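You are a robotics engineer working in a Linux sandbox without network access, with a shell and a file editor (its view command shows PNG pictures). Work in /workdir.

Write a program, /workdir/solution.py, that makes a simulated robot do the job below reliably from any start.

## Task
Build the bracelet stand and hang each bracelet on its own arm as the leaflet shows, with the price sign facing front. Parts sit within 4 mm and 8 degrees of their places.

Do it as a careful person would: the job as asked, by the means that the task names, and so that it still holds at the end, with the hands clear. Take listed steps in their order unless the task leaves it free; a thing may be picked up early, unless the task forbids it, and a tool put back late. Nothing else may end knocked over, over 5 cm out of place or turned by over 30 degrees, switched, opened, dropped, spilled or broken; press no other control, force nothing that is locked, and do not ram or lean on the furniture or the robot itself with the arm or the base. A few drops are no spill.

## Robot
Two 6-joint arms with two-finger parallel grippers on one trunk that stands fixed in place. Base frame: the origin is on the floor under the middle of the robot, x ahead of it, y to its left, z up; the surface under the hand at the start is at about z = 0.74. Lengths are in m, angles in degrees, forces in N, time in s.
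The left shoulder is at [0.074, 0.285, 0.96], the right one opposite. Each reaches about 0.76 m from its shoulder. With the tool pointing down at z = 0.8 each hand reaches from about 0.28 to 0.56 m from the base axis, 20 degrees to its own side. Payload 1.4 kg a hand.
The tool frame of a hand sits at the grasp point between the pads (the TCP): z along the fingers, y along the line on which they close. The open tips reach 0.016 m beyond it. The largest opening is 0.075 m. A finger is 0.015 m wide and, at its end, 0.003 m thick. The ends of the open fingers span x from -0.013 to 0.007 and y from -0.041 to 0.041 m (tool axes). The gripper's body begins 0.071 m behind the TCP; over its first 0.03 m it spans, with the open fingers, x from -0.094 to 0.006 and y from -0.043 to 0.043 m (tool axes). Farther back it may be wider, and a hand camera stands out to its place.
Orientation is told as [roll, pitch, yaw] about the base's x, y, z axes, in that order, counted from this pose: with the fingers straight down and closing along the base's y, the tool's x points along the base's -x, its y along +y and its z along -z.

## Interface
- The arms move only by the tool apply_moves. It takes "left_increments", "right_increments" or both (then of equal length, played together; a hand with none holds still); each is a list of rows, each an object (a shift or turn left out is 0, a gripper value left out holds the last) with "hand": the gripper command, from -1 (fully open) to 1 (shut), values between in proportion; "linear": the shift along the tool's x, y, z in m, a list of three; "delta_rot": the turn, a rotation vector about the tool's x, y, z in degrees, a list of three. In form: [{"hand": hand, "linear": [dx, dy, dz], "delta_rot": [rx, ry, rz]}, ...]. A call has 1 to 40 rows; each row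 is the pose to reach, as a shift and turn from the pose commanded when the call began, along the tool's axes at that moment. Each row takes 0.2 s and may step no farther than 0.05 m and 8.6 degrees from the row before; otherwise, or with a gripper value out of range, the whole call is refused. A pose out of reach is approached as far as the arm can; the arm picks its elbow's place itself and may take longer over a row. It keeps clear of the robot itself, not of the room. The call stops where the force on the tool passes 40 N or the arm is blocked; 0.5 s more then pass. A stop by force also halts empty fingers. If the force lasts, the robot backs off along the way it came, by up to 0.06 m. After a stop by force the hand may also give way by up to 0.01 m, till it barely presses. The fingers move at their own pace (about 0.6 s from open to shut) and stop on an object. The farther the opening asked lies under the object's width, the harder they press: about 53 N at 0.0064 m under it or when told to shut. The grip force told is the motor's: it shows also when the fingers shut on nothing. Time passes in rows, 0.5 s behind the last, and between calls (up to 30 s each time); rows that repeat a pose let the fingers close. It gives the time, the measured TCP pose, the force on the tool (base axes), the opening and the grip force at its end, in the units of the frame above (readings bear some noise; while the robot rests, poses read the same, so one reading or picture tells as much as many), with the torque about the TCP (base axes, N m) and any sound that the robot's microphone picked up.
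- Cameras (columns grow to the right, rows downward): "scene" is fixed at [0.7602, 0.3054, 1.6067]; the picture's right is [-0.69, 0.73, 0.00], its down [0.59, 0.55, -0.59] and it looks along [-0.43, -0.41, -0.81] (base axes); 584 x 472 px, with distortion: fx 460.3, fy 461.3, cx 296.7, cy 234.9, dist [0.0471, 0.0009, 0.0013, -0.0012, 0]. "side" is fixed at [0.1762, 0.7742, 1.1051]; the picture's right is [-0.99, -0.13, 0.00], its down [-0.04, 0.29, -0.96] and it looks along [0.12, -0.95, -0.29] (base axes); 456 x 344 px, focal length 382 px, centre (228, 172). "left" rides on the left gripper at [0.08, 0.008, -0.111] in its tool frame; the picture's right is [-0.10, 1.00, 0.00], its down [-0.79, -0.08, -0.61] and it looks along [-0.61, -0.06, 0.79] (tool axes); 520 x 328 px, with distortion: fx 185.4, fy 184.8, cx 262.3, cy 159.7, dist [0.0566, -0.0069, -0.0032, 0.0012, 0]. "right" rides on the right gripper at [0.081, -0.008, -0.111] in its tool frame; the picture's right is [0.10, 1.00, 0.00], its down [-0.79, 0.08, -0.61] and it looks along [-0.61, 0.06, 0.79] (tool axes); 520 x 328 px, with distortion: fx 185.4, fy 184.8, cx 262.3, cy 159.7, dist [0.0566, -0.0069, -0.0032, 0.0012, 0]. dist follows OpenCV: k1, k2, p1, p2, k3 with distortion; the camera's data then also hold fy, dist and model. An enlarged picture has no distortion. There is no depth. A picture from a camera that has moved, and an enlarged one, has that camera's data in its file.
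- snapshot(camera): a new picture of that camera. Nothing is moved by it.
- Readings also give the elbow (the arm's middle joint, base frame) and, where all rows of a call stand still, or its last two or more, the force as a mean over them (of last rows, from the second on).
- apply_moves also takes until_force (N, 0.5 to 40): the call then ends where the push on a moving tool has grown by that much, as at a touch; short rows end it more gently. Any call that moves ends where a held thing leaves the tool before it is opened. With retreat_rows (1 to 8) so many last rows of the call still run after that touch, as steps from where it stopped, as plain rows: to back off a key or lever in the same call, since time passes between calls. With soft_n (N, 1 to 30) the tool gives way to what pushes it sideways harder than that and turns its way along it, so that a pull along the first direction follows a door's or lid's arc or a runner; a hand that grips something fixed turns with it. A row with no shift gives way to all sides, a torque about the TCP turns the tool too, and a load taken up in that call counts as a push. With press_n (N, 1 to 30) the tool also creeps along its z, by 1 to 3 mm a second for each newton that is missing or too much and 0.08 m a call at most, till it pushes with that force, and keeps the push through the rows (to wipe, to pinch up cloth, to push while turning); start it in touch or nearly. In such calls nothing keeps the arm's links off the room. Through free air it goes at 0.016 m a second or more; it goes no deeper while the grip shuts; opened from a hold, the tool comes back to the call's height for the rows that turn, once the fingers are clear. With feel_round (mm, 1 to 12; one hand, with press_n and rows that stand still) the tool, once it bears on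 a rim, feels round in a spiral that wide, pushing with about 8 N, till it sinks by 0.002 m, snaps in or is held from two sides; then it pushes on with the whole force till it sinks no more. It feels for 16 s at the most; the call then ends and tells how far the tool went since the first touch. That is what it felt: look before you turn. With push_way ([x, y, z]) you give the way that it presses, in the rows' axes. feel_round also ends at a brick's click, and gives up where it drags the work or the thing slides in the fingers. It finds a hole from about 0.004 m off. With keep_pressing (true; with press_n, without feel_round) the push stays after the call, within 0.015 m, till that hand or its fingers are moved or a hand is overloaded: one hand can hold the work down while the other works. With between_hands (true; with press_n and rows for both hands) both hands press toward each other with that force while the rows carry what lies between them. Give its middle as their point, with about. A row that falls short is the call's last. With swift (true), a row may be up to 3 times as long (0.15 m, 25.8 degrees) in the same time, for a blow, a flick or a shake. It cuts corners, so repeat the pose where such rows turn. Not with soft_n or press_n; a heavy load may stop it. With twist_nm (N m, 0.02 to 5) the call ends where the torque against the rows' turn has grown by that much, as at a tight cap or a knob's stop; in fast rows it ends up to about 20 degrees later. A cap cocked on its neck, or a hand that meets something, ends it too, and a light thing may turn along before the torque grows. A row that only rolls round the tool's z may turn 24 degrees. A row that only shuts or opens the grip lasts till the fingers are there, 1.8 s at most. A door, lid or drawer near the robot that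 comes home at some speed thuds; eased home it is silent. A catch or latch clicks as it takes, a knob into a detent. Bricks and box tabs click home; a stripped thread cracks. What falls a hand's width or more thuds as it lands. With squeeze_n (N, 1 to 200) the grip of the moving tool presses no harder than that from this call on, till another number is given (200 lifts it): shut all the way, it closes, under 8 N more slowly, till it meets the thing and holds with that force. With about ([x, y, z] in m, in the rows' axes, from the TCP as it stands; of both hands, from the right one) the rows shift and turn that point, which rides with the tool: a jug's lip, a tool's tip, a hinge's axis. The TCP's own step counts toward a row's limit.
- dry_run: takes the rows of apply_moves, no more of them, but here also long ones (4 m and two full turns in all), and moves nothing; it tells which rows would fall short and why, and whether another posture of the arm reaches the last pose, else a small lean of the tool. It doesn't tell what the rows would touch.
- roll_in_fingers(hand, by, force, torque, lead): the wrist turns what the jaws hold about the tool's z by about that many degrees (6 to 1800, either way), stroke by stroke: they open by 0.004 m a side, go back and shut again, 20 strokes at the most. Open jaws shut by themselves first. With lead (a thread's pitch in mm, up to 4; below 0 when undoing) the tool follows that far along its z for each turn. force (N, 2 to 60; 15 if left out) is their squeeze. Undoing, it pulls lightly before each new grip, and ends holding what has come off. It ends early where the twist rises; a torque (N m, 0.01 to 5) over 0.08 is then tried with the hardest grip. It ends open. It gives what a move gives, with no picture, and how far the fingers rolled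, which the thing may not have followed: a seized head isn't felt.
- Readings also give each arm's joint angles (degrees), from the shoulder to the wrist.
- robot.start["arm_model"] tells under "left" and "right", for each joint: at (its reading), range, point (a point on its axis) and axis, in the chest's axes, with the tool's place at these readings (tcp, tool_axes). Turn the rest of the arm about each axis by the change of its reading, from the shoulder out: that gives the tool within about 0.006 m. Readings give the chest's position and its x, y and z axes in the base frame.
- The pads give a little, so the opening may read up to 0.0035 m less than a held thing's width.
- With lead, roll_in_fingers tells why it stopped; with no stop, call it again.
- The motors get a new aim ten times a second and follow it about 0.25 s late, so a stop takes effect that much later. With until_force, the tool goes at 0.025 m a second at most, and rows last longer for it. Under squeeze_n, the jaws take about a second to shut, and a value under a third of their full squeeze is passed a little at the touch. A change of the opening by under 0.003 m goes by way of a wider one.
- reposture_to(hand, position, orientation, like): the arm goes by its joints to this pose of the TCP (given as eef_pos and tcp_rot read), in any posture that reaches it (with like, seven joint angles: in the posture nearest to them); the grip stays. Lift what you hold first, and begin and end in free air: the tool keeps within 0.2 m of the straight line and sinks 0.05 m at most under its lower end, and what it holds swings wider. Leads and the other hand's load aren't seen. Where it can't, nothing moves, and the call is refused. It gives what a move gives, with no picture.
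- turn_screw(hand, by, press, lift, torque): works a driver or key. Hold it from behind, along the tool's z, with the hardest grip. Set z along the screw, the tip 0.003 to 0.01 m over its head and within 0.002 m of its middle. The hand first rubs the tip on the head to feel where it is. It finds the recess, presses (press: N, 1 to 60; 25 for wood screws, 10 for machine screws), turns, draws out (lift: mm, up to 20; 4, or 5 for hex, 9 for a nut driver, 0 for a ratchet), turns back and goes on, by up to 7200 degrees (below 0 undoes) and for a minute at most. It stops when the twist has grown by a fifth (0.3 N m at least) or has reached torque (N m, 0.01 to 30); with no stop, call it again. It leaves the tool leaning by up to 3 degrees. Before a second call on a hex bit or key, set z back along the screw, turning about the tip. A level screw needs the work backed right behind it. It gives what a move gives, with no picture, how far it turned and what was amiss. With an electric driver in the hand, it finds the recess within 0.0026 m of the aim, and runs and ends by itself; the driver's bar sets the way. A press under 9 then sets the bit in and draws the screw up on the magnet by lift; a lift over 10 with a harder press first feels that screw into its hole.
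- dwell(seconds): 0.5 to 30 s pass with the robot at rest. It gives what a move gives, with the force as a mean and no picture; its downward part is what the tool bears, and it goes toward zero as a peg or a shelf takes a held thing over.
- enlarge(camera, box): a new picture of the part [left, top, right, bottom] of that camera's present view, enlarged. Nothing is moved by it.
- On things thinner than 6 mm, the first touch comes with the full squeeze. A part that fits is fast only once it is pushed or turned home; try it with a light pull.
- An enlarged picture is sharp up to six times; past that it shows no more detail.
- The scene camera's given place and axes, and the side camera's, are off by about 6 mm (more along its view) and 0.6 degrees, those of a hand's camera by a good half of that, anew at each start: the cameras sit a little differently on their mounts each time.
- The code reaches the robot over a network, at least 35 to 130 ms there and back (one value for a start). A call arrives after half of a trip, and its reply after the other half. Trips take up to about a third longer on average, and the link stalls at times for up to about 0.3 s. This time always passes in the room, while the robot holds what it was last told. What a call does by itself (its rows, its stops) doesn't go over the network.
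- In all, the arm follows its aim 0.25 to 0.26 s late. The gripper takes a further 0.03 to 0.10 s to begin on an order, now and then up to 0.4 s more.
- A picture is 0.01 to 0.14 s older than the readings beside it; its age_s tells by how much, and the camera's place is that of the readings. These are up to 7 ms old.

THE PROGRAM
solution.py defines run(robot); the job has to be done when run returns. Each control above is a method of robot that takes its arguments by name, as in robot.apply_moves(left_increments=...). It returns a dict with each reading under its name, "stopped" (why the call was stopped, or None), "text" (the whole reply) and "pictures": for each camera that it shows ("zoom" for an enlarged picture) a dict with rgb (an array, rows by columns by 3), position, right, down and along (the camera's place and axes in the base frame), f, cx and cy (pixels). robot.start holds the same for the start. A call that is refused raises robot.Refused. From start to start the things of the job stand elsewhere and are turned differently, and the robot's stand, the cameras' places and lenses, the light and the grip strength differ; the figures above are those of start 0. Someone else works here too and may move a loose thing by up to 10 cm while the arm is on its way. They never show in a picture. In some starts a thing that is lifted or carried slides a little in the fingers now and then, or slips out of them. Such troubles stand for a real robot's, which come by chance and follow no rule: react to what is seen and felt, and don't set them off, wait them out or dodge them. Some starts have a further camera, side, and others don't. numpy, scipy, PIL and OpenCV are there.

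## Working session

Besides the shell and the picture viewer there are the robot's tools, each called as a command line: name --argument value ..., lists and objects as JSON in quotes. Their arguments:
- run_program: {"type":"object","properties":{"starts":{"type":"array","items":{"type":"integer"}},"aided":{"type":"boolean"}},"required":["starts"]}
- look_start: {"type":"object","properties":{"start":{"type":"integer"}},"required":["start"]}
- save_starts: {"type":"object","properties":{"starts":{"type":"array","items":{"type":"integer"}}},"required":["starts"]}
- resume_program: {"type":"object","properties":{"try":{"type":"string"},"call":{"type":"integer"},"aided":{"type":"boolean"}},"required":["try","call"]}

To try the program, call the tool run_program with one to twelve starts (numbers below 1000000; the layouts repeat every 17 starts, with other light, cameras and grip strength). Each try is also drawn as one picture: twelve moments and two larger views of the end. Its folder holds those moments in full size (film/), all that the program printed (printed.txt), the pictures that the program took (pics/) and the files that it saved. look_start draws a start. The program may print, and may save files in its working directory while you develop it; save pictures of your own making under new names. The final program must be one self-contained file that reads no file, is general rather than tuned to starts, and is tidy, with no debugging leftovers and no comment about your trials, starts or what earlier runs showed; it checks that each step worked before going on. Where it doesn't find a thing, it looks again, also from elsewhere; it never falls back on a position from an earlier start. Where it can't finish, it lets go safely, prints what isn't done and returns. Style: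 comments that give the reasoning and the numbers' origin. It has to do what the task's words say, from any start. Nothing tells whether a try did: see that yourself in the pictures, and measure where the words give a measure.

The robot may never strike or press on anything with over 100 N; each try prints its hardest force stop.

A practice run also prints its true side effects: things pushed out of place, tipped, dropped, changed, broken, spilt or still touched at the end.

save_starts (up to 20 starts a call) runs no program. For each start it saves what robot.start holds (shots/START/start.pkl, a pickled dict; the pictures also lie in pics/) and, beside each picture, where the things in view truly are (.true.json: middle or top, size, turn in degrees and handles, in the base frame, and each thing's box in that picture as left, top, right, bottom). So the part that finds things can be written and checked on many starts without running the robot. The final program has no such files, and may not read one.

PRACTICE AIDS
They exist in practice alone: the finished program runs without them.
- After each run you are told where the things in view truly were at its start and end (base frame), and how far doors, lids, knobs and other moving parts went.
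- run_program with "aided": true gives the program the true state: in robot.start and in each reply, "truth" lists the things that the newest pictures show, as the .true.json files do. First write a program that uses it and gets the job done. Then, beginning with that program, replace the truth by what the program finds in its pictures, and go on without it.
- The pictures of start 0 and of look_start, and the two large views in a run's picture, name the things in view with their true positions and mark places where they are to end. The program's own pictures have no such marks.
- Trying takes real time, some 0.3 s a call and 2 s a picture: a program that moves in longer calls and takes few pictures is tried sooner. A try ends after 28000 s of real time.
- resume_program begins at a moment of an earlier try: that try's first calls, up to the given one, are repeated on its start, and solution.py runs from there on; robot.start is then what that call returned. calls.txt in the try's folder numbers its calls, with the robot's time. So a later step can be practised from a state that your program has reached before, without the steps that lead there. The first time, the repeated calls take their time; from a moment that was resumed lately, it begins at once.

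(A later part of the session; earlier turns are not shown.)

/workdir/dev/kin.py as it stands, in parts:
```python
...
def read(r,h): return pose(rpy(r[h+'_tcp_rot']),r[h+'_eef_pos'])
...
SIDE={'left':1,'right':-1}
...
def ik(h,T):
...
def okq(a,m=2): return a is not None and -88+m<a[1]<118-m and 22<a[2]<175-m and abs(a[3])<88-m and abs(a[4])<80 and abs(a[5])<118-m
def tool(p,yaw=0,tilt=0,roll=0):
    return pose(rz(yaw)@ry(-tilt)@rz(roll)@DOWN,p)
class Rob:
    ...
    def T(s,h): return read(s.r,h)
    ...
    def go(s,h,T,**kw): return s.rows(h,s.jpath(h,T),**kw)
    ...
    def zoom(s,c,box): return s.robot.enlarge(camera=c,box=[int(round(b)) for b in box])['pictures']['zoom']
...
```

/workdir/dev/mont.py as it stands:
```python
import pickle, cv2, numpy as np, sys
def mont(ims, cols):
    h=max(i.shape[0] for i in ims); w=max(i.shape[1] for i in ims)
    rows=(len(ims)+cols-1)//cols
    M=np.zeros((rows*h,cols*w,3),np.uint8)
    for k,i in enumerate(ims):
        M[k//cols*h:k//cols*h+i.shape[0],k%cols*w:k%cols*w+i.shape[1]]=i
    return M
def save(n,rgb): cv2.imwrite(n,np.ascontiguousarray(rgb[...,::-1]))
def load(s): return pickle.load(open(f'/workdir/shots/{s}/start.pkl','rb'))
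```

View /workdir/v/a.png

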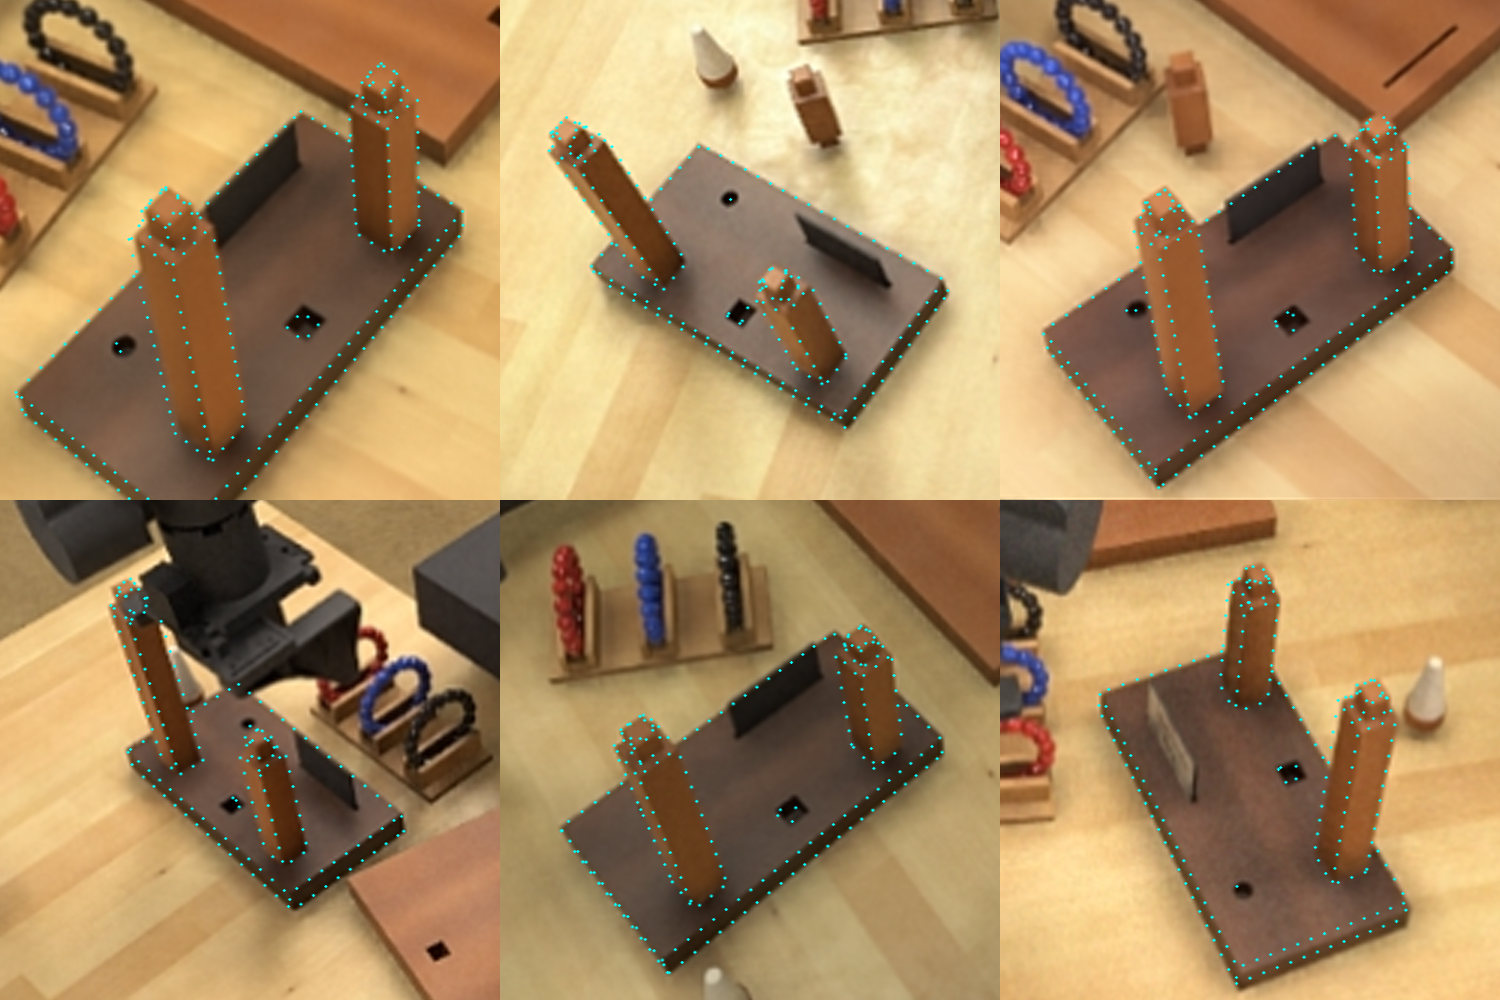

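```bash
cd /workdir; cat > solution.py <<'E'
import sys; sys.path.insert(0,'/workdir/dev')
from kin import *
import pickle
VIEWS=[(.30,.40,1.02,10,8),(.30,.36,1.01,85,0),(.40,.30,1.03,0,20),(.30,.30,1.01,-90,0),(.30,.08,1.0,-90,0),(.30,.12,1.02,-25,8),(.27,.25,1.01,-40,-3)]
def run(robot):
    R=Rob(robot); out=[]
    for h in SIDE:
        p=R.T(h)[:3,3]; s=SIDE[h]
        R.go(h,tool([p[0]-.02,p[1],1.02],0,6))
        out.append((h,'open',dict(R.r),R.zoom(h,[190,100,330,190])))
        R.go(h,tool([.2,.5*s,1.05],50*s,15),hand=1)
    for h in SIDE:
        s=SIDE[h]
        for x,y,z,yaw,tilt in VIEWS:
            R.go(h,tool([x,y*s,z],yaw*s,tilt)); out.append((h,'view',dict(R.r),R.zoom(h,[0,0,520,328])))
        out.append((h,'shut',dict(R.r),R.zoom(h,[190,100,330,190])))
        R.go(h,tool([.2,.5*s,1.05],50*s,15))
    out.append(('scene','scene',dict(R.r),R.zoom('scene',[0,0,584,472])))
    pickle.dump(out,open('z.pkl','wb'))
E
python3 -c "
exec(open('solution.py').read())
np.set_printoptions(precision=0,suppress=True)
for x,y,z,yaw,tilt in VIEWS+[(.2,.5,1.05,50,15)]: a=ik('left',tool([x,y,z],yaw,tilt)); print(a,okq(a))
import pickle
for s in range(17):
    d=pickle.load(open(f'shots/{s}/start.pkl','rb'))
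    print([bool(okq(ik(h,tool([d[h+'_eef_pos'][0]-.02,d[h+'_eef_pos'][1],1.02],0,6)))) for h in SIDE],end='')
"
```

```text
[22.  0. 94. 78.  2. 12.] True
[ 23.  -1.  99.  82.  -0. -62.] True
[ 0.  7. 86. 67. -0. -0.] True
[-10.  -6. 103.  83.  -0.  80.] True
[-48.  19.  78.  83.  -0.  42.] True
[-36.   9.  85.  78.  -2. -11.] True
[-19.  -1.  99.  84.  -1.  21.] True
[55. -8. 95. 78.  1.  5.] True
[True, True][True, True][True, True][True, True][True, True][True, True][True, True][True, True][True, True][True, True][True, True][True, True][True, True][True, True][True, True][True, True][True, True]
```

run_program --starts '[0,1,2,3,4,5,6,7,8,9,10,11]'

```text
start 0: the program ran to its end; ended at 56 s after 39 calls; force stops 0; side effects: none; picture: runs/008_start0/film.png
truly, at the start (base frame, m): stand base middle [0.278, -0.158, 0.753], turned -104.0 degrees; short post middle [0.593, -0.492, 0.785], turned 150.0 degrees; linen bracelet bar middle [0.361, 0.088, 0.756], turned -60.0 degrees; medium post middle [0.394, -0.343, 0.818], turned -91.0 degrees; linen bracelet bar middle [0.381, 0.259, 0.756], turned -1.0 degrees; tall post middle [0.39, -0.483, 0.846], turned -91.0 degrees; linen bracelet bar middle [0.498, -0.082, 0.756], turned 93.0 degrees; red stone bracelet middle [0.231, -0.444, 0.786], turned -91.0 degrees; orange stone bracelet middle [0.228, 0.093, 0.786], turned -77.0 degrees; green stone bracelet middle [0.215, 0.146, 0.786], turned -77.0 degrees; black stone bracelet middle [0.232, -0.334, 0.786], turned -91.0 degrees; blue stone bracelet middle [0.232, -0.389, 0.786], turned -91.0 degrees; pink stone bracelet middle [0.241, 0.037, 0.786], turned -77.0 degrees; bracelet price sign middle [0.325, -0.372, 0.779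], turned -91.0 degrees; ring cone middle [0.336, -0.548, 0.776], turned 177.0 degrees; bracelet holder middle [0.228, 0.091, 0.754], turned -77.0 degrees
truly, at the end (base frame, m): stand base middle [0.278, -0.158, 0.753], turned -104.0 degrees; short post middle [0.593, -0.492, 0.785], turned 150.0 degrees; linen bracelet bar middle [0.361, 0.088, 0.756], turned -60.0 degrees; medium post middle [0.394, -0.343, 0.818], turned -91.0 degrees; linen bracelet bar middle [0.381, 0.259, 0.756], turned -1.0 degrees; tall post middle [0.39, -0.483, 0.846], turned -91.0 degrees; linen bracelet bar middle [0.498, -0.082, 0.756], turned 93.0 degrees; red stone bracelet middle [0.231, -0.444, 0.786], turned -91.0 degrees; orange stone bracelet middle [0.228, 0.093, 0.786], turned -77.0 degrees; green stone bracelet middle [0.215, 0.146, 0.786], turned -77.0 degrees; black stone bracelet middle [0.232, -0.334, 0.786], turned -91.0 degrees; blue stone bracelet middle [0.232, -0.389, 0.786], turned -91.0 degrees; pink stone bracelet middle [0.241, 0.037, 0.786], turned -77.0 degrees; bracelet price sign middle [0.325, -0.372, 0.779], turned -91.0 degrees; ring cone middle [0.336, -0.548, 0.776], turned 177.0 degrees; bracelet holder middle [0.232, -0.39, 0.754], turned -91.0 degrees

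start 1: the program ran to its end; ended at 58 s after 39 calls; force stops 0; side effects: none; picture: runs/008_start1/film.png
truly, at the start (base frame, m): stand base middle [0.476, 0.041, 0.753], turned 87.0 degrees; short post middle [0.292, -0.088, 0.785], turned 7.0 degrees; linen bracelet bar middle [0.464, 0.258, 0.756], turned -93.0 degrees; medium post middle [0.602, -0.174, 0.818], turned -75.0 degrees; linen bracelet bar middle [0.527, 0.256, 0.756], turned 93.0 degrees; tall post middle [0.638, -0.309, 0.846], turned -75.0 degrees; linen bracelet bar middle [0.606, 0.28, 0.756], turned -75.0 degrees; red stone bracelet middle [0.439, -0.23, 0.786], turned -78.0 degrees; orange stone bracelet middle [0.372, 0.323, 0.786], turned -77.0 degrees; green stone bracelet middle [0.359, 0.377, 0.786], turned -77.0 degrees; black stone bracelet middle [0.417, -0.122, 0.786], turned -78.0 degrees; blue stone bracelet middle [0.428, -0.176, 0.786], turned -78.0 degrees; pink stone bracelet middle [0.385, 0.267, 0.786], turned -77.0 degrees; bracelet price sign middle [0.544, -0.22, 0.779], turned -75.0 degrees; ring cone middle [0.28, -0.269, 0.776], turned 105.0 degrees; bracelet holder middle [0.372, 0.322, 0.754], turned -77.0 degrees
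truly, at the end (base frame, m): stand base middle [0.476, 0.041, 0.753], turned 87.0 degrees; short post middle [0.292, -0.088, 0.785], turned 7.0 degrees; linen bracelet bar middle [0.464, 0.258, 0.756], turned -93.0 degrees; medium post middle [0.602, -0.174, 0.818], turned -75.0 degrees; linen bracelet bar middle [0.527, 0.256, 0.756], turned 93.0 degrees; tall post middle [0.638, -0.309, 0.846], turned -75.0 degrees; linen bracelet bar middle [0.606, 0.28, 0.756], turned -75.0 degrees; red stone bracelet middle [0.439, -0.23, 0.786], turned -78.0 degrees; orange stone bracelet middle [0.372, 0.323, 0.786], turned -77.0 degrees; green stone bracelet middle [0.359, 0.377, 0.786], turned -77.0 degrees; black stone bracelet middle [0.417, -0.122, 0.786], turned -78.0 degrees; blue stone bracelet middle [0.428, -0.176, 0.786], turned -78.0 degrees; pink stone bracelet middle [0.385, 0.267, 0.786], turned -77.0 degrees; bracelet price sign middle [0.544, -0.22, 0.779], turned -75.0 degrees; ring cone middle [0.28, -0.269, 0.776], turned 105.0 degrees; bracelet holder middle [0.372, 0.322, 0.754], turned -77.0 degrees

start 2: the program ran to its end; ended at 58 s after 39 calls; force stops 0; side effects: none; picture: runs/008_start2/film.png
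truly, at the start (base frame, m): stand base middle [0.311, -0.024, 0.753], turned -90.0 degrees; short post middle [0.347, -0.238, 0.785], turned -173.0 degrees; linen bracelet bar middle [0.398, 0.225, 0.756], turned -86.0 degrees; medium post middle [0.522, -0.231, 0.818], turned -93.0 degrees; linen bracelet bar middle [0.539, 0.028, 0.756], turned 93.0 degrees; tall post middle [0.514, -0.371, 0.846], turned -93.0 degrees; linen bracelet bar middle [0.471, 0.207, 0.756], turned 96.0 degrees; red stone bracelet middle [0.236, -0.369, 0.786], turned -78.0 degrees; orange stone bracelet middle [0.246, 0.222, 0.786], turned -89.0 degrees; green stone bracelet middle [0.245, 0.277, 0.786], turned -89.0 degrees; black stone bracelet middle [0.212, -0.262, 0.786], turned -78.0 degrees; blue stone bracelet middle [0.224, -0.315, 0.786], turned -78.0 degrees; pink stone bracelet middle [0.247, 0.165, 0.786], turned -89.0 degrees; bracelet price sign middle [0.452, -0.257, 0.779], turned -93.0 degrees; ring cone middle [0.596, -0.202, 0.776], turned 135.0 degrees; bracelet holder middle [0.246, 0.221, 0.754], turned -89.0 degrees
truly, at the end (base frame, m): stand base middle [0.311, -0.024, 0.753], turned -90.0 degrees; short post middle [0.347, -0.238, 0.785], turned -173.0 degrees; linen bracelet bar middle [0.398, 0.225, 0.756], turned -86.0 degrees; medium post middle [0.522, -0.231, 0.818], turned -93.0 degrees; linen bracelet bar middle [0.539, 0.028, 0.756], turned 93.0 degrees; tall post middle [0.514, -0.371, 0.846], turned -93.0 degrees; linen bracelet bar middle [0.471, 0.207, 0.756], turned 96.0 degrees; red stone bracelet middle [0.236, -0.369, 0.786], turned -78.0 degrees; orange stone bracelet middle [0.246, 0.222, 0.786], turned -89.0 degrees; green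 stone bracelet middle [0.245, 0.277, 0.786], turned -89.0 degrees; black stone bracelet middle [0.212, -0.262, 0.786], turned -78.0 degrees; blue stone bracelet middle [0.224, -0.315, 0.786], turned -78.0 degrees; pink stone bracelet middle [0.247, 0.165, 0.786], turned -89.0 degrees; bracelet price sign middle [0.452, -0.257, 0.779], turned -93.0 degrees; ring cone middle [0.596, -0.202, 0.776], turned 135.0 degrees; bracelet holder middle [0.224, -0.317, 0.754], turned -78.0 degrees

start 3: the program ran to its end; ended at 59 s after 39 calls; force stops 0; side effects: none; picture: runs/008_start3/film.png
truly, at the start (base frame, m): stand base middle [0.349, -0.124, 0.753], turned -96.0 degrees; short post middle [0.666, -0.324, 0.785], turned -137.0 degrees; linen bracelet bar middle [0.399, 0.131, 0.756], turned -90.0 degrees; medium post middle [0.469, -0.301, 0.818], turned -97.0 degrees; linen bracelet bar middle [0.451, 0.212, 0.756], turned 92.0 degrees; tall post middle [0.451, -0.44, 0.846], turned -97.0 degrees; linen bracelet bar middle [0.517, 0.218, 0.756], turned -88.0 degrees; red stone bracelet middle [0.258, -0.402, 0.786], turned -87.0 degrees; orange stone bracelet middle [0.268, 0.095, 0.786], turned -80.0 degrees; green stone bracelet middle [0.259, 0.149, 0.786], turned -80.0 degrees; black stone bracelet middle [0.253, -0.292, 0.786], turned -87.0 degrees; blue stone bracelet middle [0.255, -0.347, 0.786], turned -87.0 degrees; pink stone bracelet middle [0.278, 0.038, 0.786], turned -80.0 degrees; bracelet price sign middle [0.398, -0.322, 0.779], turned -97.0 degrees; ring cone middle [0.595, -0.289, 0.776], turned -142.0 degrees; bracelet holder middle [0.268, 0.094, 0.754], turned -80.0 degrees
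truly, at the end (base frame, m): stand base middle [0.349, -0.124, 0.753], turned -96.0 degrees; short post middle [0.666, -0.324, 0.785], turned -137.0 degrees; linen bracelet bar middle [0.399, 0.131, 0.756], turned -90.0 degrees; medium post middle [0.469, -0.301, 0.818], turned -97.0 degrees; linen bracelet bar middle [0.451, 0.212, 0.756], turned 92.0 degrees; tall post middle [0.451, -0.44, 0.846], turned -97.0 degrees; linen bracelet bar middle [0.517, 0.218, 0.756], turned -88.0 degrees; red stone bracelet middle [0.258, -0.402, 0.786], turned -87.0 degrees; orange stone bracelet middle [0.268, 0.095, 0.786], turned -80.0 degrees; green stone bracelet middle [0.259, 0.149, 0.786], turned -80.0 degrees; black stone bracelet middle [0.253, -0.292, 0.786], turned -87.0 degrees; blue stone bracelet middle [0.255, -0.347, 0.786], turned -87.0 degrees; pink stone bracelet middle [0.278, 0.038, 0.786], turned -80.0 degrees; bracelet price sign middle [0.398, -0.322, 0.779], turned -97.0 degrees; ring cone middle [0.595, -0.289, 0.776], turned -142.0 degrees; bracelet holder middle [0.255, -0.349, 0.754], turned -87.0 degrees

start 4: the program ran to its end; ended at 56 s after 39 calls; force stops 0; side effects: none; picture: runs/008_start4/film.png
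truly, at the start (base frame, m): stand base middle [0.373, -0.04, 0.753], turned -98.0 degrees; short post middle [0.592, -0.12, 0.785], turned 94.0 degrees; linen bracelet bar middle [0.423, 0.193, 0.756], turned -88.0 degrees; medium post middle [0.553, -0.271, 0.818], turned -103.0 degrees; linen bracelet bar middle [0.492, 0.222, 0.756], turned -82.0 degrees; tall post middle [0.521, -0.407, 0.846], turned -103.0 degrees; linen bracelet bar middle [0.591, 0.087, 0.756], turned -88.0 degrees; red stone bracelet middle [0.336, -0.367, 0.786], turned -68.0 degrees; orange stone bracelet middle [0.319, 0.223, 0.786], turned -70.0 degrees; green stone bracelet middle [0.3, 0.275, 0.786], turned -70.0 degrees; black stone bracelet middle [0.294, -0.265, 0.786], turned -68.0 degrees; blue stone bracelet middle [0.315, -0.316, 0.786], turned -68.0 degrees; pink stone bracelet middle [0.338, 0.169, 0.786], turned -70.0 degrees; bracelet price sign middle [0.48, -0.284, 0.779], turned -103.0 degrees; ring cone middle [0.64, -0.279, 0.776], turned 77.0 degrees; bracelet holder middle [0.319, 0.222, 0.754], turned -70.0 degrees
truly, at the end (base frame, m): stand base middle [0.373, -0.04, 0.753], turned -98.0 degrees; short post middle [0.592, -0.12, 0.785], turned 94.0 degrees; linen bracelet bar middle [0.423, 0.193, 0.756], turned -88.0 degrees; medium post middle [0.553, -0.271, 0.818], turned -103.0 degrees; linen bracelet bar middle [0.492, 0.222, 0.756], turned -82.0 degrees; tall post middle [0.521, -0.407, 0.846], turned -103.0 degrees; linen bracelet bar middle [0.591, 0.087, 0.756], turned -88.0 degrees; red stone bracelet middle [0.336, -0.367, 0.786], turned -68.0 degrees; orange stone bracelet middle [0.319, 0.223, 0.786], turned -70.0 degrees; green stone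 bracelet middle [0.3, 0.275, 0.786], turned -70.0 degrees; black stone bracelet middle [0.294, -0.265, 0.786], turned -68.0 degrees; blue stone bracelet middle [0.315, -0.316, 0.786], turned -68.0 degrees; pink stone bracelet middle [0.338, 0.169, 0.786], turned -70.0 degrees; bracelet price sign middle [0.48, -0.284, 0.779], turned -103.0 degrees; ring cone middle [0.64, -0.279, 0.776], turned 77.0 degrees; bracelet holder middle [0.315, -0.317, 0.754], turned -68.0 degrees

start 5: the program ran to its end; ended at 54 s after 39 calls; force stops 0; side effects: none; picture: runs/008_start5/film.png
truly, at the start (base frame, m): stand base middle [0.476, -0.159, 0.753], turned -83.0 degrees; short post middle [0.46, -0.317, 0.785], turned -179.0 degrees; linen bracelet bar middle [0.45, 0.086, 0.756], turned -97.0 degrees; medium post middle [0.59, -0.361, 0.818], turned -86.0 degrees; linen bracelet bar middle [0.534, 0.106, 0.756], turned -88.0 degrees; tall post middle [0.601, -0.501, 0.846], turned -86.0 degrees; linen bracelet bar middle [0.617, 0.105, 0.756], turned -89.0 degrees; red stone bracelet middle [0.353, -0.43, 0.786], turned -108.0 degrees; orange stone bracelet middle [0.336, 0.08, 0.786], turned -70.0 degrees; green stone bracelet middle [0.317, 0.132, 0.786], turned -70.0 degrees; black stone bracelet middle [0.386, -0.326, 0.786], turned -108.0 degrees; blue stone bracelet middle [0.37, -0.378, 0.786], turned -108.0 degrees; pink stone bracelet middle [0.356, 0.026, 0.786], turned -70.0 degrees; bracelet price sign middle [0.525, -0.396, 0.779], turned -86.0 degrees; ring cone middle [0.635, -0.418, 0.776], turned 85.0 degrees; bracelet holder middle [0.369, -0.379, 0.754], turned -108.0 degrees
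truly, at the end (base frame, m): stand base middle [0.476, -0.159, 0.753], turned -83.0 degrees; short post middle [0.46, -0.317, 0.785], turned -179.0 degrees; linen bracelet bar middle [0.45, 0.086, 0.756], turned -97.0 degrees; medium post middle [0.59, -0.361, 0.818], turned -86.0 degrees; linen bracelet bar middle [0.534, 0.106, 0.756], turned -88.0 degrees; tall post middle [0.601, -0.501, 0.846], turned -86.0 degrees; linen bracelet bar middle [0.617, 0.105, 0.756], turned -89.0 degrees; red stone bracelet middle [0.353, -0.43, 0.786], turned -108.0 degrees; orange stone bracelet middle [0.336, 0.08, 0.786], turned -70.0 degrees; green stone bracelet middle [0.317, 0.132, 0.786], turned -70.0 degrees; black stone bracelet middle [0.386, -0.326, 0.786], turned -108.0 degrees; blue stone bracelet middle [0.37, -0.378, 0.786], turned -108.0 degrees; pink stone bracelet middle [0.356, 0.026, 0.786], turned -70.0 degrees; bracelet price sign middle [0.525, -0.396, 0.779], turned -86.0 degrees; ring cone middle [0.635, -0.418, 0.776], turned 85.0 degrees; bracelet holder middle [0.369, -0.379, 0.754], turned -108.0 degrees

start 6: the program ran to its end; ended at 54 s after 39 calls; force stops 0; side effects: none; picture: runs/008_start6/film.png
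truly, at the start (base frame, m): stand base middle [0.317, -0.002, 0.753], turned -89.0 degrees; short post middle [0.324, -0.321, 0.785], turned -62.0 degrees; linen bracelet bar middle [0.56, 0.147, 0.756], turned 92.0 degrees; medium post middle [0.628, -0.18, 0.818], turned -112.0 degrees; linen bracelet bar middle [0.353, 0.204, 0.756], turned -82.0 degrees; tall post middle [0.574, -0.309, 0.846], turned -112.0 degrees; linen bracelet bar middle [0.503, 0.147, 0.756], turned -91.0 degrees; red stone bracelet middle [0.216, -0.279, 0.786], turned -101.0 degrees; orange stone bracelet middle [0.24, 0.239, 0.786], turned -90.0 degrees; green stone bracelet middle [0.24, 0.294, 0.786], turned -90.0 degrees; black stone bracelet middle [0.237, -0.171, 0.786], turned -101.0 degrees; blue stone bracelet middle [0.226, -0.225, 0.786], turned -101.0 degrees; pink stone bracelet middle [0.241, 0.181, 0.786], turned -90.0 degrees; bracelet price sign middle [0.553, -0.181, 0.779], turned -112.0 degrees; ring cone middle [0.551, -0.098, 0.776], turned -109.0 degrees; bracelet holder middle [0.24, 0.238, 0.754], turned -90.0 degrees
truly, at the end (base frame, m): stand base middle [0.317, -0.002, 0.753], turned -89.0 degrees; short post middle [0.324, -0.321, 0.785], turned -62.0 degrees; linen bracelet bar middle [0.56, 0.147, 0.756], turned 92.0 degrees; medium post middle [0.628, -0.18, 0.818], turned -112.0 degrees; linen bracelet bar middle [0.353, 0.204, 0.756], turned -82.0 degrees; tall post middle [0.574, -0.309, 0.846], turned -112.0 degrees; linen bracelet bar middle [0.503, 0.147, 0.756], turned -91.0 degrees; red stone bracelet middle [0.216, -0.279, 0.786], turned -101.0 degrees; orange stone bracelet middle [0.24, 0.239, 0.786], turned -90.0 degrees; green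 stone bracelet middle [0.24, 0.294, 0.786], turned -90.0 degrees; black stone bracelet middle [0.237, -0.171, 0.786], turned -101.0 degrees; blue stone bracelet middle [0.226, -0.225, 0.786], turned -101.0 degrees; pink stone bracelet middle [0.241, 0.181, 0.786], turned -90.0 degrees; bracelet price sign middle [0.553, -0.181, 0.779], turned -112.0 degrees; ring cone middle [0.551, -0.098, 0.776], turned -109.0 degrees; bracelet holder middle [0.24, 0.238, 0.754], turned -90.0 degrees

start 7: the program ran to its end; ended at 55 s after 39 calls; force stops 0; side effects: none; picture: runs/008_start7/film.png
truly, at the start (base frame, m): stand base middle [0.506, -0.15, 0.753], turned -96.0 degrees; short post middle [0.55, -0.567, 0.785], turned 143.0 degrees; linen bracelet bar middle [0.547, 0.079, 0.756], turned -74.0 degrees; medium post middle [0.644, -0.33, 0.818], turned -97.0 degrees; linen bracelet bar middle [0.342, 0.185, 0.756], turned 84.0 degrees; tall post middle [0.627, -0.469, 0.846], turned -97.0 degrees; linen bracelet bar middle [0.686, 0.097, 0.756], turned 71.0 degrees; red stone bracelet middle [0.455, -0.428, 0.786], turned -80.0 degrees; orange stone bracelet middle [0.427, 0.101, 0.786], turned -92.0 degrees; green stone bracelet middle [0.429, 0.156, 0.786], turned -92.0 degrees; black stone bracelet middle [0.436, -0.319, 0.786], turned -80.0 degrees; blue stone bracelet middle [0.445, -0.374, 0.786], turned -80.0 degrees; pink stone bracelet middle [0.425, 0.044, 0.786], turned -92.0 degrees; bracelet price sign middle [0.573, -0.351, 0.779], turned -97.0 degrees; ring cone middle [0.448, -0.498, 0.776], turned -129.0 degrees; bracelet holder middle [0.446, -0.375, 0.754], turned -80.0 degrees
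truly, at the end (base frame, m): stand base middle [0.506, -0.15, 0.753], turned -96.0 degrees; short post middle [0.55, -0.567, 0.785], turned 143.0 degrees; linen bracelet bar middle [0.547, 0.079, 0.756], turned -74.0 degrees; medium post middle [0.644, -0.33, 0.818], turned -97.0 degrees; linen bracelet bar middle [0.342, 0.185, 0.756], turned 84.0 degrees; tall post middle [0.627, -0.469, 0.846], turned -97.0 degrees; linen bracelet bar middle [0.686, 0.097, 0.756], turned 71.0 degrees; red stone bracelet middle [0.455, -0.428, 0.786], turned -80.0 degrees; orange stone bracelet middle [0.427, 0.101, 0.786], turned -92.0 degrees; green stone bracelet middle [0.429, 0.156, 0.786], turned -92.0 degrees; black stone bracelet middle [0.436, -0.319, 0.786], turned -80.0 degrees; blue stone bracelet middle [0.445, -0.374, 0.786], turned -80.0 degrees; pink stone bracelet middle [0.425, 0.044, 0.786], turned -92.0 degrees; bracelet price sign middle [0.573, -0.351, 0.779], turned -97.0 degrees; ring cone middle [0.448, -0.498, 0.776], turned -129.0 degrees; bracelet holder middle [0.446, -0.375, 0.754], turned -80.0 degrees

start 8: the program ran to its end; ended at 57 s after 39 calls; force stops 0; side effects: none; picture: runs/008_start8/film.png
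truly, at the start (base frame, m): stand base middle [0.466, -0.098, 0.753], turned -88.0 degrees; short post middle [0.725, -0.495, 0.785], turned 77.0 degrees; linen bracelet bar middle [0.452, 0.151, 0.756], turned -96.0 degrees; medium post middle [0.536, -0.337, 0.818], turned -79.0 degrees; linen bracelet bar middle [0.529, 0.113, 0.756], turned -80.0 degrees; tall post middle [0.562, -0.475, 0.846], turned -79.0 degrees; linen bracelet bar middle [0.606, 0.168, 0.756], turned 85.0 degrees; red stone bracelet middle [0.361, -0.369, 0.786], turned -96.0 degrees; orange stone bracelet middle [0.352, 0.177, 0.786], turned -91.0 degrees; green stone bracelet middle [0.352, 0.232, 0.786], turned -91.0 degrees; black stone bracelet middle [0.374, -0.26, 0.786], turned -96.0 degrees; blue stone bracelet middle [0.367, -0.315, 0.786], turned -96.0 degrees; pink stone bracelet middle [0.351, 0.12, 0.786], turned -91.0 degrees; bracelet price sign middle [0.475, -0.379, 0.779], turned -79.0 degrees; ring cone middle [0.652, -0.372, 0.776], turned -80.0 degrees; bracelet holder middle [0.352, 0.176, 0.754], turned -91.0 degrees
truly, at the end (base frame, m): stand base middle [0.466, -0.098, 0.753], turned -88.0 degrees; short post middle [0.725, -0.495, 0.785], turned 77.0 degrees; linen bracelet bar middle [0.452, 0.151, 0.756], turned -96.0 degrees; medium post middle [0.536, -0.337, 0.818], turned -79.0 degrees; linen bracelet bar middle [0.529, 0.113, 0.756], turned -80.0 degrees; tall post middle [0.562, -0.475, 0.846], turned -79.0 degrees; linen bracelet bar middle [0.606, 0.168, 0.756], turned 85.0 degrees; red stone bracelet middle [0.361, -0.369, 0.786], turned -96.0 degrees; orange stone bracelet middle [0.352, 0.177, 0.786], turned -91.0 degrees; green stone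 bracelet middle [0.352, 0.232, 0.786], turned -91.0 degrees; black stone bracelet middle [0.374, -0.26, 0.786], turned -96.0 degrees; blue stone bracelet middle [0.367, -0.315, 0.786], turned -96.0 degrees; pink stone bracelet middle [0.351, 0.12, 0.786], turned -91.0 degrees; bracelet price sign middle [0.475, -0.379, 0.779], turned -79.0 degrees; ring cone middle [0.652, -0.372, 0.776], turned -80.0 degrees; bracelet holder middle [0.367, -0.316, 0.754], turned -96.0 degrees

start 9: the program ran to its end; ended at 57 s after 39 calls; force stops 0; side effects: none; picture: runs/008_start9/film.png
truly, at the start (base frame, m): stand base middle [0.388, -0.011, 0.753], turned -79.0 degrees; short post middle [0.426, -0.277, 0.785], turned 124.0 degrees; linen bracelet bar middle [0.426, 0.267, 0.756], turned -93.0 degrees; medium post middle [0.604, -0.212, 0.818], turned -108.0 degrees; linen bracelet bar middle [0.497, 0.271, 0.756], turned -101.0 degrees; tall post middle [0.561, -0.345, 0.846], turned -108.0 degrees; linen bracelet bar middle [0.591, 0.128, 0.756], turned 79.0 degrees; red stone bracelet middle [0.307, -0.32, 0.786], turned -69.0 degrees; orange stone bracelet middle [0.331, 0.227, 0.786], turned -96.0 degrees; green stone bracelet middle [0.337, 0.282, 0.786], turned -96.0 degrees; black stone bracelet middle [0.267, -0.217, 0.786], turned -69.0 degrees; blue stone bracelet middle [0.287, -0.269, 0.786], turned -69.0 degrees; pink stone bracelet middle [0.325, 0.17, 0.786], turned -96.0 degrees; bracelet price sign middle [0.53, -0.219, 0.779], turned -108.0 degrees; ring cone middle [0.394, -0.374, 0.776], turned -26.0 degrees; bracelet holder middle [0.331, 0.226, 0.754], turned -96.0 degrees
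truly, at the end (base frame, m): stand base middle [0.388, -0.011, 0.753], turned -79.0 degrees; short post middle [0.426, -0.277, 0.785], turned 124.0 degrees; linen bracelet bar middle [0.426, 0.267, 0.756], turned -93.0 degrees; medium post middle [0.604, -0.212, 0.818], turned -108.0 degrees; linen bracelet bar middle [0.497, 0.271, 0.756], turned -101.0 degrees; tall post middle [0.561, -0.345, 0.846], turned -108.0 degrees; linen bracelet bar middle [0.591, 0.128, 0.756], turned 79.0 degrees; red stone bracelet middle [0.307, -0.32, 0.786], turned -69.0 degrees; orange stone bracelet middle [0.331, 0.227, 0.786], turned -96.0 degrees; green stone bracelet middle [0.337, 0.282, 0.786], turned -96.0 degrees; black stone bracelet middle [0.267, -0.217, 0.786], turned -69.0 degrees; blue stone bracelet middle [0.287, -0.269, 0.786], turned -69.0 degrees; pink stone bracelet middle [0.325, 0.17, 0.786], turned -96.0 degrees; bracelet price sign middle [0.53, -0.219, 0.779], turned -108.0 degrees; ring cone middle [0.394, -0.374, 0.776], turned -26.0 degrees; bracelet holder middle [0.288, -0.27, 0.754], turned -69.0 degrees

start 10: the program ran to its end; ended at 58 s after 39 calls; force stops 0; side effects: none; picture: runs/008_start10/film.png
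truly, at the start (base frame, m): stand base middle [0.423, -0.02, 0.753], turned -86.0 degrees; short post middle [0.25, -0.251, 0.785], turned -147.0 degrees; linen bracelet bar middle [0.397, 0.252, 0.756], turned -84.0 degrees; medium post middle [0.54, -0.276, 0.818], turned -113.0 degrees; linen bracelet bar middle [0.466, 0.242, 0.756], turned -84.0 degrees; tall post middle [0.485, -0.404, 0.846], turned -113.0 degrees; linen bracelet bar middle [0.552, 0.208, 0.756], turned 70.0 degrees; red stone bracelet middle [0.325, -0.304, 0.786], turned -89.0 degrees; orange stone bracelet middle [0.28, 0.235, 0.786], turned -98.0 degrees; green stone bracelet middle [0.288, 0.289, 0.786], turned -98.0 degrees; black stone bracelet middle [0.324, -0.194, 0.786], turned -89.0 degrees; blue stone bracelet middle [0.325, -0.249, 0.786], turned -89.0 degrees; pink stone bracelet middle [0.272, 0.178, 0.786], turned -98.0 degrees; bracelet price sign middle [0.466, -0.276, 0.779], turned -113.0 degrees; ring cone middle [0.441, -0.231, 0.776], turned 105.0 degrees; bracelet holder middle [0.28, 0.233, 0.754], turned -98.0 degrees
truly, at the end (base frame, m): stand base middle [0.423, -0.02, 0.753], turned -86.0 degrees; short post middle [0.25, -0.251, 0.785], turned -147.0 degrees; linen bracelet bar middle [0.397, 0.252, 0.756], turned -84.0 degrees; medium post middle [0.54, -0.276, 0.818], turned -113.0 degrees; linen bracelet bar middle [0.466, 0.242, 0.756], turned -84.0 degrees; tall post middle [0.485, -0.404, 0.846], turned -113.0 degrees; linen bracelet bar middle [0.552, 0.208, 0.756], turned 70.0 degrees; red stone bracelet middle [0.325, -0.304, 0.786], turned -89.0 degrees; orange stone bracelet middle [0.28, 0.235, 0.786], turned -98.0 degrees; green stone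 bracelet middle [0.288, 0.289, 0.786], turned -98.0 degrees; black stone bracelet middle [0.324, -0.194, 0.786], turned -89.0 degrees; blue stone bracelet middle [0.325, -0.249, 0.786], turned -89.0 degrees; pink stone bracelet middle [0.272, 0.178, 0.786], turned -98.0 degrees; bracelet price sign middle [0.466, -0.276, 0.779], turned -113.0 degrees; ring cone middle [0.441, -0.231, 0.776], turned 105.0 degrees; bracelet holder middle [0.325, -0.251, 0.754], turned -89.0 degrees

start 11: the program ran to its end; ended at 55 s after 39 calls; force stops 0; side effects: none; picture: runs/008_start11/film.png
truly, at the start (base frame, m): stand base middle [0.467, -0.113, 0.753], turned 82.0 degrees; short post middle [0.477, -0.401, 0.785], turned -10.0 degrees; linen bracelet bar middle [0.339, 0.211, 0.756], turned -89.0 degrees; medium post middle [0.613, -0.311, 0.818], turned -73.0 degrees; linen bracelet bar middle [0.539, 0.147, 0.756], turned -93.0 degrees; tall post middle [0.654, -0.445, 0.846], turned -73.0 degrees; linen bracelet bar middle [0.623, 0.129, 0.756], turned 94.0 degrees; red stone bracelet middle [0.346, -0.413, 0.786], turned -91.0 degrees; orange stone bracelet middle [0.448, 0.187, 0.786], turned -94.0 degrees; green stone bracelet middle [0.452, 0.242, 0.786], turned -94.0 degrees; black stone bracelet middle [0.349, -0.303, 0.786], turned -91.0 degrees; blue stone bracelet middle [0.348, -0.358, 0.786], turned -91.0 degrees; pink stone bracelet middle [0.443, 0.129, 0.786], turned -94.0 degrees; bracelet price sign middle [0.556, -0.359, 0.779], turned -73.0 degrees; ring cone middle [0.443, -0.28, 0.776], turned 98.0 degrees; bracelet holder middle [0.348, -0.359, 0.754], turned -91.0 degrees
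truly, at the end (base frame, m): stand base middle [0.467, -0.113, 0.753], turned 82.0 degrees; short post middle [0.477, -0.401, 0.785], turned -10.0 degrees; linen bracelet bar middle [0.339, 0.211, 0.756], turned -89.0 degrees; medium post middle [0.613, -0.311, 0.818], turned -73.0 degrees; linen bracelet bar middle [0.539, 0.147, 0.756], turned -93.0 degrees; tall post middle [0.654, -0.445, 0.846], turned -73.0 degrees; linen bracelet bar middle [0.623, 0.129, 0.756], turned 94.0 degrees; red stone bracelet middle [0.346, -0.413, 0.786], turned -91.0 degrees; orange stone bracelet middle [0.448, 0.187, 0.786], turned -94.0 degrees; green stone bracelet middle [0.452, 0.242, 0.786], turned -94.0 degrees; black stone bracelet middle [0.349, -0.303, 0.786], turned -91.0 degrees; blue stone bracelet middle [0.348, -0.358, 0.786], turned -91.0 degrees; pink stone bracelet middle [0.443, 0.129, 0.786], turned -94.0 degrees; bracelet price sign middle [0.556, -0.359, 0.779], turned -73.0 degrees; ring cone middle [0.443, -0.28, 0.776], turned 98.0 degrees; bracelet holder middle [0.348, -0.359, 0.754], turned -91.0 degrees
```

```bash
cd /workdir; ls runs
```

```text
002_start1
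003_start2
004_start9
005_start14
006_start0
007_start0
008_start0
008_start1
008_start10
008_start11
008_start2
008_start3
008_start4
008_start5
008_start6
008_start7
008_start8
008_start9
```

run_program --starts '[12,13,14,15,16]'

```text
start 12: the program ran to its end; ended at 56 s after 39 calls; force stops 0; side effects: none; picture: runs/009_start12/film.png
truly, at the start (base frame, m): stand base middle [0.418, -0.097, 0.753], turned -86.0 degrees; short post middle [0.75, -0.299, 0.785], turned 102.0 degrees; linen bracelet bar middle [0.488, 0.134, 0.756], turned -101.0 degrees; medium post middle [0.543, -0.28, 0.818], turned -81.0 degrees; linen bracelet bar middle [0.449, 0.31, 0.756], turned -175.0 degrees; tall post middle [0.565, -0.419, 0.846], turned -81.0 degrees; linen bracelet bar middle [0.603, 0.119, 0.756], turned -93.0 degrees; red stone bracelet middle [0.313, -0.401, 0.786], turned -91.0 degrees; orange stone bracelet middle [0.334, 0.145, 0.786], turned -105.0 degrees; green stone bracelet middle [0.348, 0.198, 0.786], turned -105.0 degrees; black stone bracelet middle [0.315, -0.291, 0.786], turned -91.0 degrees; blue stone bracelet middle [0.314, -0.346, 0.786], turned -91.0 degrees; pink stone bracelet middle [0.318, 0.089, 0.786], turned -105.0 degrees; bracelet price sign middle [0.48, -0.321, 0.779], turned -81.0 degrees; ring cone middle [0.484, -0.525, 0.776], turned -177.0 degrees; bracelet holder middle [0.333, 0.144, 0.754], turned -105.0 degrees
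truly, at the end (base frame, m): stand base middle [0.418, -0.097, 0.753], turned -86.0 degrees; short post middle [0.75, -0.299, 0.785], turned 102.0 degrees; linen bracelet bar middle [0.488, 0.134, 0.756], turned -101.0 degrees; medium post middle [0.543, -0.28, 0.818], turned -81.0 degrees; linen bracelet bar middle [0.449, 0.31, 0.756], turned -175.0 degrees; tall post middle [0.565, -0.419, 0.846], turned -81.0 degrees; linen bracelet bar middle [0.603, 0.119, 0.756], turned -93.0 degrees; red stone bracelet middle [0.313, -0.401, 0.786], turned -91.0 degrees; orange stone bracelet middle [0.334, 0.145, 0.786], turned -105.0 degrees; green stone bracelet middle [0.348, 0.198, 0.786], turned -105.0 degrees; black stone bracelet middle [0.315, -0.291, 0.786], turned -91.0 degrees; blue stone bracelet middle [0.314, -0.346, 0.786], turned -91.0 degrees; pink stone bracelet middle [0.318, 0.089, 0.786], turned -105.0 degrees; bracelet price sign middle [0.48, -0.321, 0.779], turned -81.0 degrees; ring cone middle [0.484, -0.525, 0.776], turned -177.0 degrees; bracelet holder middle [0.314, -0.347, 0.754], turned -91.0 degrees

start 13: the program ran to its end; ended at 60 s after 39 calls; force stops 0; side effects: none; picture: runs/009_start13/film.png
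truly, at the start (base frame, m): stand base middle [0.327, -0.083, 0.753], turned 88.0 degrees; short post middle [0.357, -0.271, 0.785], turned -35.0 degrees; linen bracelet bar middle [0.521, -0.009, 0.756], turned -91.0 degrees; medium post middle [0.517, -0.264, 0.818], turned -99.0 degrees; linen bracelet bar middle [0.422, 0.247, 0.756], turned 77.0 degrees; tall post middle [0.495, -0.403, 0.846], turned -99.0 degrees; linen bracelet bar middle [0.518, 0.2, 0.756], turned -103.0 degrees; red stone bracelet middle [0.284, -0.378, 0.786], turned -84.0 degrees; orange stone bracelet middle [0.296, 0.202, 0.786], turned -93.0 degrees; green stone bracelet middle [0.298, 0.257, 0.786], turned -93.0 degrees; black stone bracelet middle [0.272, -0.269, 0.786], turned -84.0 degrees; blue stone bracelet middle [0.278, -0.324, 0.786], turned -84.0 degrees; pink stone bracelet middle [0.293, 0.144, 0.786], turned -93.0 degrees; bracelet price sign middle [0.445, -0.283, 0.779], turned -99.0 degrees; ring cone middle [0.193, -0.32, 0.776], turned 113.0 degrees; bracelet holder middle [0.296, 0.2, 0.754], turned -93.0 degrees
truly, at the end (base frame, m): stand base middle [0.327, -0.083, 0.753], turned 88.0 degrees; short post middle [0.357, -0.271, 0.785], turned -35.0 degrees; linen bracelet bar middle [0.521, -0.009, 0.756], turned -91.0 degrees; medium post middle [0.517, -0.264, 0.818], turned -99.0 degrees; linen bracelet bar middle [0.422, 0.247, 0.756], turned 77.0 degrees; tall post middle [0.495, -0.403, 0.846], turned -99.0 degrees; linen bracelet bar middle [0.518, 0.2, 0.756], turned -103.0 degrees; red stone bracelet middle [0.284, -0.378, 0.786], turned -84.0 degrees; orange stone bracelet middle [0.296, 0.202, 0.786], turned -93.0 degrees; green stone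 bracelet middle [0.298, 0.257, 0.786], turned -93.0 degrees; black stone bracelet middle [0.272, -0.269, 0.786], turned -84.0 degrees; blue stone bracelet middle [0.278, -0.324, 0.786], turned -84.0 degrees; pink stone bracelet middle [0.293, 0.144, 0.786], turned -93.0 degrees; bracelet price sign middle [0.445, -0.283, 0.779], turned -99.0 degrees; ring cone middle [0.193, -0.32, 0.776], turned 113.0 degrees; bracelet holder middle [0.278, -0.325, 0.754], turned -84.0 degrees

start 14: the program ran to its end; ended at 55 s after 39 calls; force stops 0; side effects: none; picture: runs/009_start14/film.png
truly, at the start (base frame, m): stand base middle [0.428, 0.013, 0.753], turned -91.0 degrees; short post middle [0.289, -0.167, 0.785], turned 82.0 degrees; linen bracelet bar middle [0.479, 0.239, 0.756], turned -76.0 degrees; medium post middle [0.699, -0.146, 0.818], turned -91.0 degrees; linen bracelet bar middle [0.587, 0.237, 0.756], turned 105.0 degrees; tall post middle [0.697, -0.286, 0.846], turned -91.0 degrees; linen bracelet bar middle [0.521, 0.391, 0.756], turned -170.0 degrees; red stone bracelet middle [0.379, -0.33, 0.786], turned -106.0 degrees; orange stone bracelet middle [0.356, 0.222, 0.786], turned -111.0 degrees; green stone bracelet middle [0.375, 0.273, 0.786], turned -111.0 degrees; black stone bracelet middle [0.41, -0.225, 0.786], turned -106.0 degrees; blue stone bracelet middle [0.394, -0.278, 0.786], turned -106.0 degrees; pink stone bracelet middle [0.335, 0.168, 0.786], turned -111.0 degrees; bracelet price sign middle [0.63, -0.175, 0.779], turned -91.0 degrees; ring cone middle [0.464, -0.152, 0.776], turned -134.0 degrees; bracelet holder middle [0.394, -0.279, 0.754], turned -106.0 degrees
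truly, at the end (base frame, m): stand base middle [0.428, 0.013, 0.753], turned -91.0 degrees; short post middle [0.289, -0.167, 0.785], turned 82.0 degrees; linen bracelet bar middle [0.479, 0.239, 0.756], turned -76.0 degrees; medium post middle [0.699, -0.146, 0.818], turned -91.0 degrees; linen bracelet bar middle [0.587, 0.237, 0.756], turned 105.0 degrees; tall post middle [0.697, -0.286, 0.846], turned -91.0 degrees; linen bracelet bar middle [0.521, 0.391, 0.756], turned -170.0 degrees; red stone bracelet middle [0.379, -0.33, 0.786], turned -106.0 degrees; orange stone bracelet middle [0.356, 0.222, 0.786], turned -111.0 degrees; green stone bracelet middle [0.375, 0.273, 0.786], turned -111.0 degrees; black stone bracelet middle [0.41, -0.225, 0.786], turned -106.0 degrees; blue stone bracelet middle [0.394, -0.278, 0.786], turned -106.0 degrees; pink stone bracelet middle [0.335, 0.168, 0.786], turned -111.0 degrees; bracelet price sign middle [0.63, -0.175, 0.779], turned -91.0 degrees; ring cone middle [0.464, -0.152, 0.776], turned -134.0 degrees; bracelet holder middle [0.394, -0.279, 0.754], turned -106.0 degrees

start 15: the program ran to its end; ended at 55 s after 39 calls; force stops 0; side effects: none; picture: runs/009_start15/film.png
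truly, at the start (base frame, m): stand base middle [0.333, 0.029, 0.753], turned -87.0 degrees; short post middle [0.295, -0.398, 0.785], turned 15.0 degrees; linen bracelet bar middle [0.381, 0.245, 0.756], turned -70.0 degrees; medium post middle [0.468, -0.158, 0.818], turned -84.0 degrees; linen bracelet bar middle [0.545, 0.038, 0.756], turned 93.0 degrees; tall post middle [0.483, -0.297, 0.846], turned -84.0 degrees; linen bracelet bar middle [0.287, 0.379, 0.756], turned -170.0 degrees; red stone bracelet middle [0.257, -0.273, 0.786], turned -116.0 degrees; orange stone bracelet middle [0.275, 0.236, 0.786], turned -90.0 degrees; green stone bracelet middle [0.275, 0.291, 0.786], turned -90.0 degrees; black stone bracelet middle [0.305, -0.174, 0.786], turned -116.0 degrees; blue stone bracelet middle [0.281, -0.224, 0.786], turned -116.0 degrees; pink stone bracelet middle [0.275, 0.179, 0.786], turned -90.0 degrees; bracelet price sign middle [0.403, -0.195, 0.779], turned -84.0 degrees; ring cone middle [0.559, -0.321, 0.776], turned 145.0 degrees; bracelet holder middle [0.275, 0.235, 0.754], turned -90.0 degrees
truly, at the end (base frame, m): stand base middle [0.333, 0.029, 0.753], turned -87.0 degrees; short post middle [0.295, -0.398, 0.785], turned 15.0 degrees; linen bracelet bar middle [0.381, 0.245, 0.756], turned -70.0 degrees; medium post middle [0.468, -0.158, 0.818], turned -84.0 degrees; linen bracelet bar middle [0.545, 0.038, 0.756], turned 93.0 degrees; tall post middle [0.483, -0.297, 0.846], turned -84.0 degrees; linen bracelet bar middle [0.287, 0.379, 0.756], turned -170.0 degrees; red stone bracelet middle [0.257, -0.273, 0.786], turned -116.0 degrees; orange stone bracelet middle [0.275, 0.236, 0.786], turned -90.0 degrees; green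 stone bracelet middle [0.275, 0.291, 0.786], turned -90.0 degrees; black stone bracelet middle [0.305, -0.174, 0.786], turned -116.0 degrees; blue stone bracelet middle [0.281, -0.224, 0.786], turned -116.0 degrees; pink stone bracelet middle [0.275, 0.179, 0.786], turned -90.0 degrees; bracelet price sign middle [0.403, -0.195, 0.779], turned -84.0 degrees; ring cone middle [0.559, -0.321, 0.776], turned 145.0 degrees; bracelet holder middle [0.275, 0.235, 0.754], turned -90.0 degrees

start 16: the program ran to its end; ended at 55 s after 39 calls; force stops 0; side effects: none; picture: runs/009_start16/film.png
truly, at the start (base frame, m): stand base middle [0.533, -0.117, 0.753], turned -94.0 degrees; short post middle [0.34, -0.203, 0.785], turned -34.0 degrees; linen bracelet bar middle [0.5, 0.184, 0.756], turned -90.0 degrees; medium post middle [0.623, -0.303, 0.818], turned -70.0 degrees; linen bracelet bar middle [0.569, 0.15, 0.756], turned -84.0 degrees; tall post middle [0.671, -0.435, 0.846], turned -70.0 degrees; linen bracelet bar middle [0.641, 0.103, 0.756], turned -89.0 degrees; red stone bracelet middle [0.451, -0.386, 0.786], turned -74.0 degrees; orange stone bracelet middle [0.384, 0.116, 0.786], turned -108.0 degrees; green stone bracelet middle [0.401, 0.168, 0.786], turned -108.0 degrees; black stone bracelet middle [0.42, -0.281, 0.786], turned -74.0 degrees; blue stone bracelet middle [0.436, -0.334, 0.786], turned -74.0 degrees; pink stone bracelet middle [0.367, 0.061, 0.786], turned -108.0 degrees; bracelet price sign middle [0.569, -0.355, 0.779], turned -70.0 degrees; ring cone middle [0.336, -0.435, 0.776], turned 98.0 degrees; bracelet holder middle [0.436, -0.335, 0.754], turned -74.0 degrees
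truly, at the end (base frame, m): stand base middle [0.533, -0.117, 0.753], turned -94.0 degrees; short post middle [0.34, -0.203, 0.785], turned -34.0 degrees; linen bracelet bar middle [0.5, 0.184, 0.756], turned -90.0 degrees; medium post middle [0.623, -0.303, 0.818], turned -70.0 degrees; linen bracelet bar middle [0.569, 0.15, 0.756], turned -84.0 degrees; tall post middle [0.671, -0.435, 0.846], turned -70.0 degrees; linen bracelet bar middle [0.641, 0.103, 0.756], turned -89.0 degrees; red stone bracelet middle [0.451, -0.386, 0.786], turned -74.0 degrees; orange stone bracelet middle [0.384, 0.116, 0.786], turned -108.0 degrees; green stone bracelet middle [0.401, 0.168, 0.786], turned -108.0 degrees; black stone bracelet middle [0.42, -0.281, 0.786], turned -74.0 degrees; blue stone bracelet middle [0.436, -0.334, 0.786], turned -74.0 degrees; pink stone bracelet middle [0.367, 0.061, 0.786], turned -108.0 degrees; bracelet price sign middle [0.569, -0.355, 0.779], turned -70.0 degrees; ring cone middle [0.336, -0.435, 0.776], turned 98.0 degrees; bracelet holder middle [0.436, -0.335, 0.754], turned -74.0 degrees
```

```bash
cd /workdir/dev; mkdir -p ../data; for s in $(seq 0 16); do cp ../runs/00[89]_start$s/z.pkl ../data/survey$s.pkl; done; python3 -c "
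from mont import *
Z=pickle.load(open('../data/survey7.pkl','rb'))
save('../v/a.png',mont([z[3]['rgb'] for z in Z if z[1]=='view']+[Z[0][3]['rgb']],3))
"
```

```text
(no output)
```

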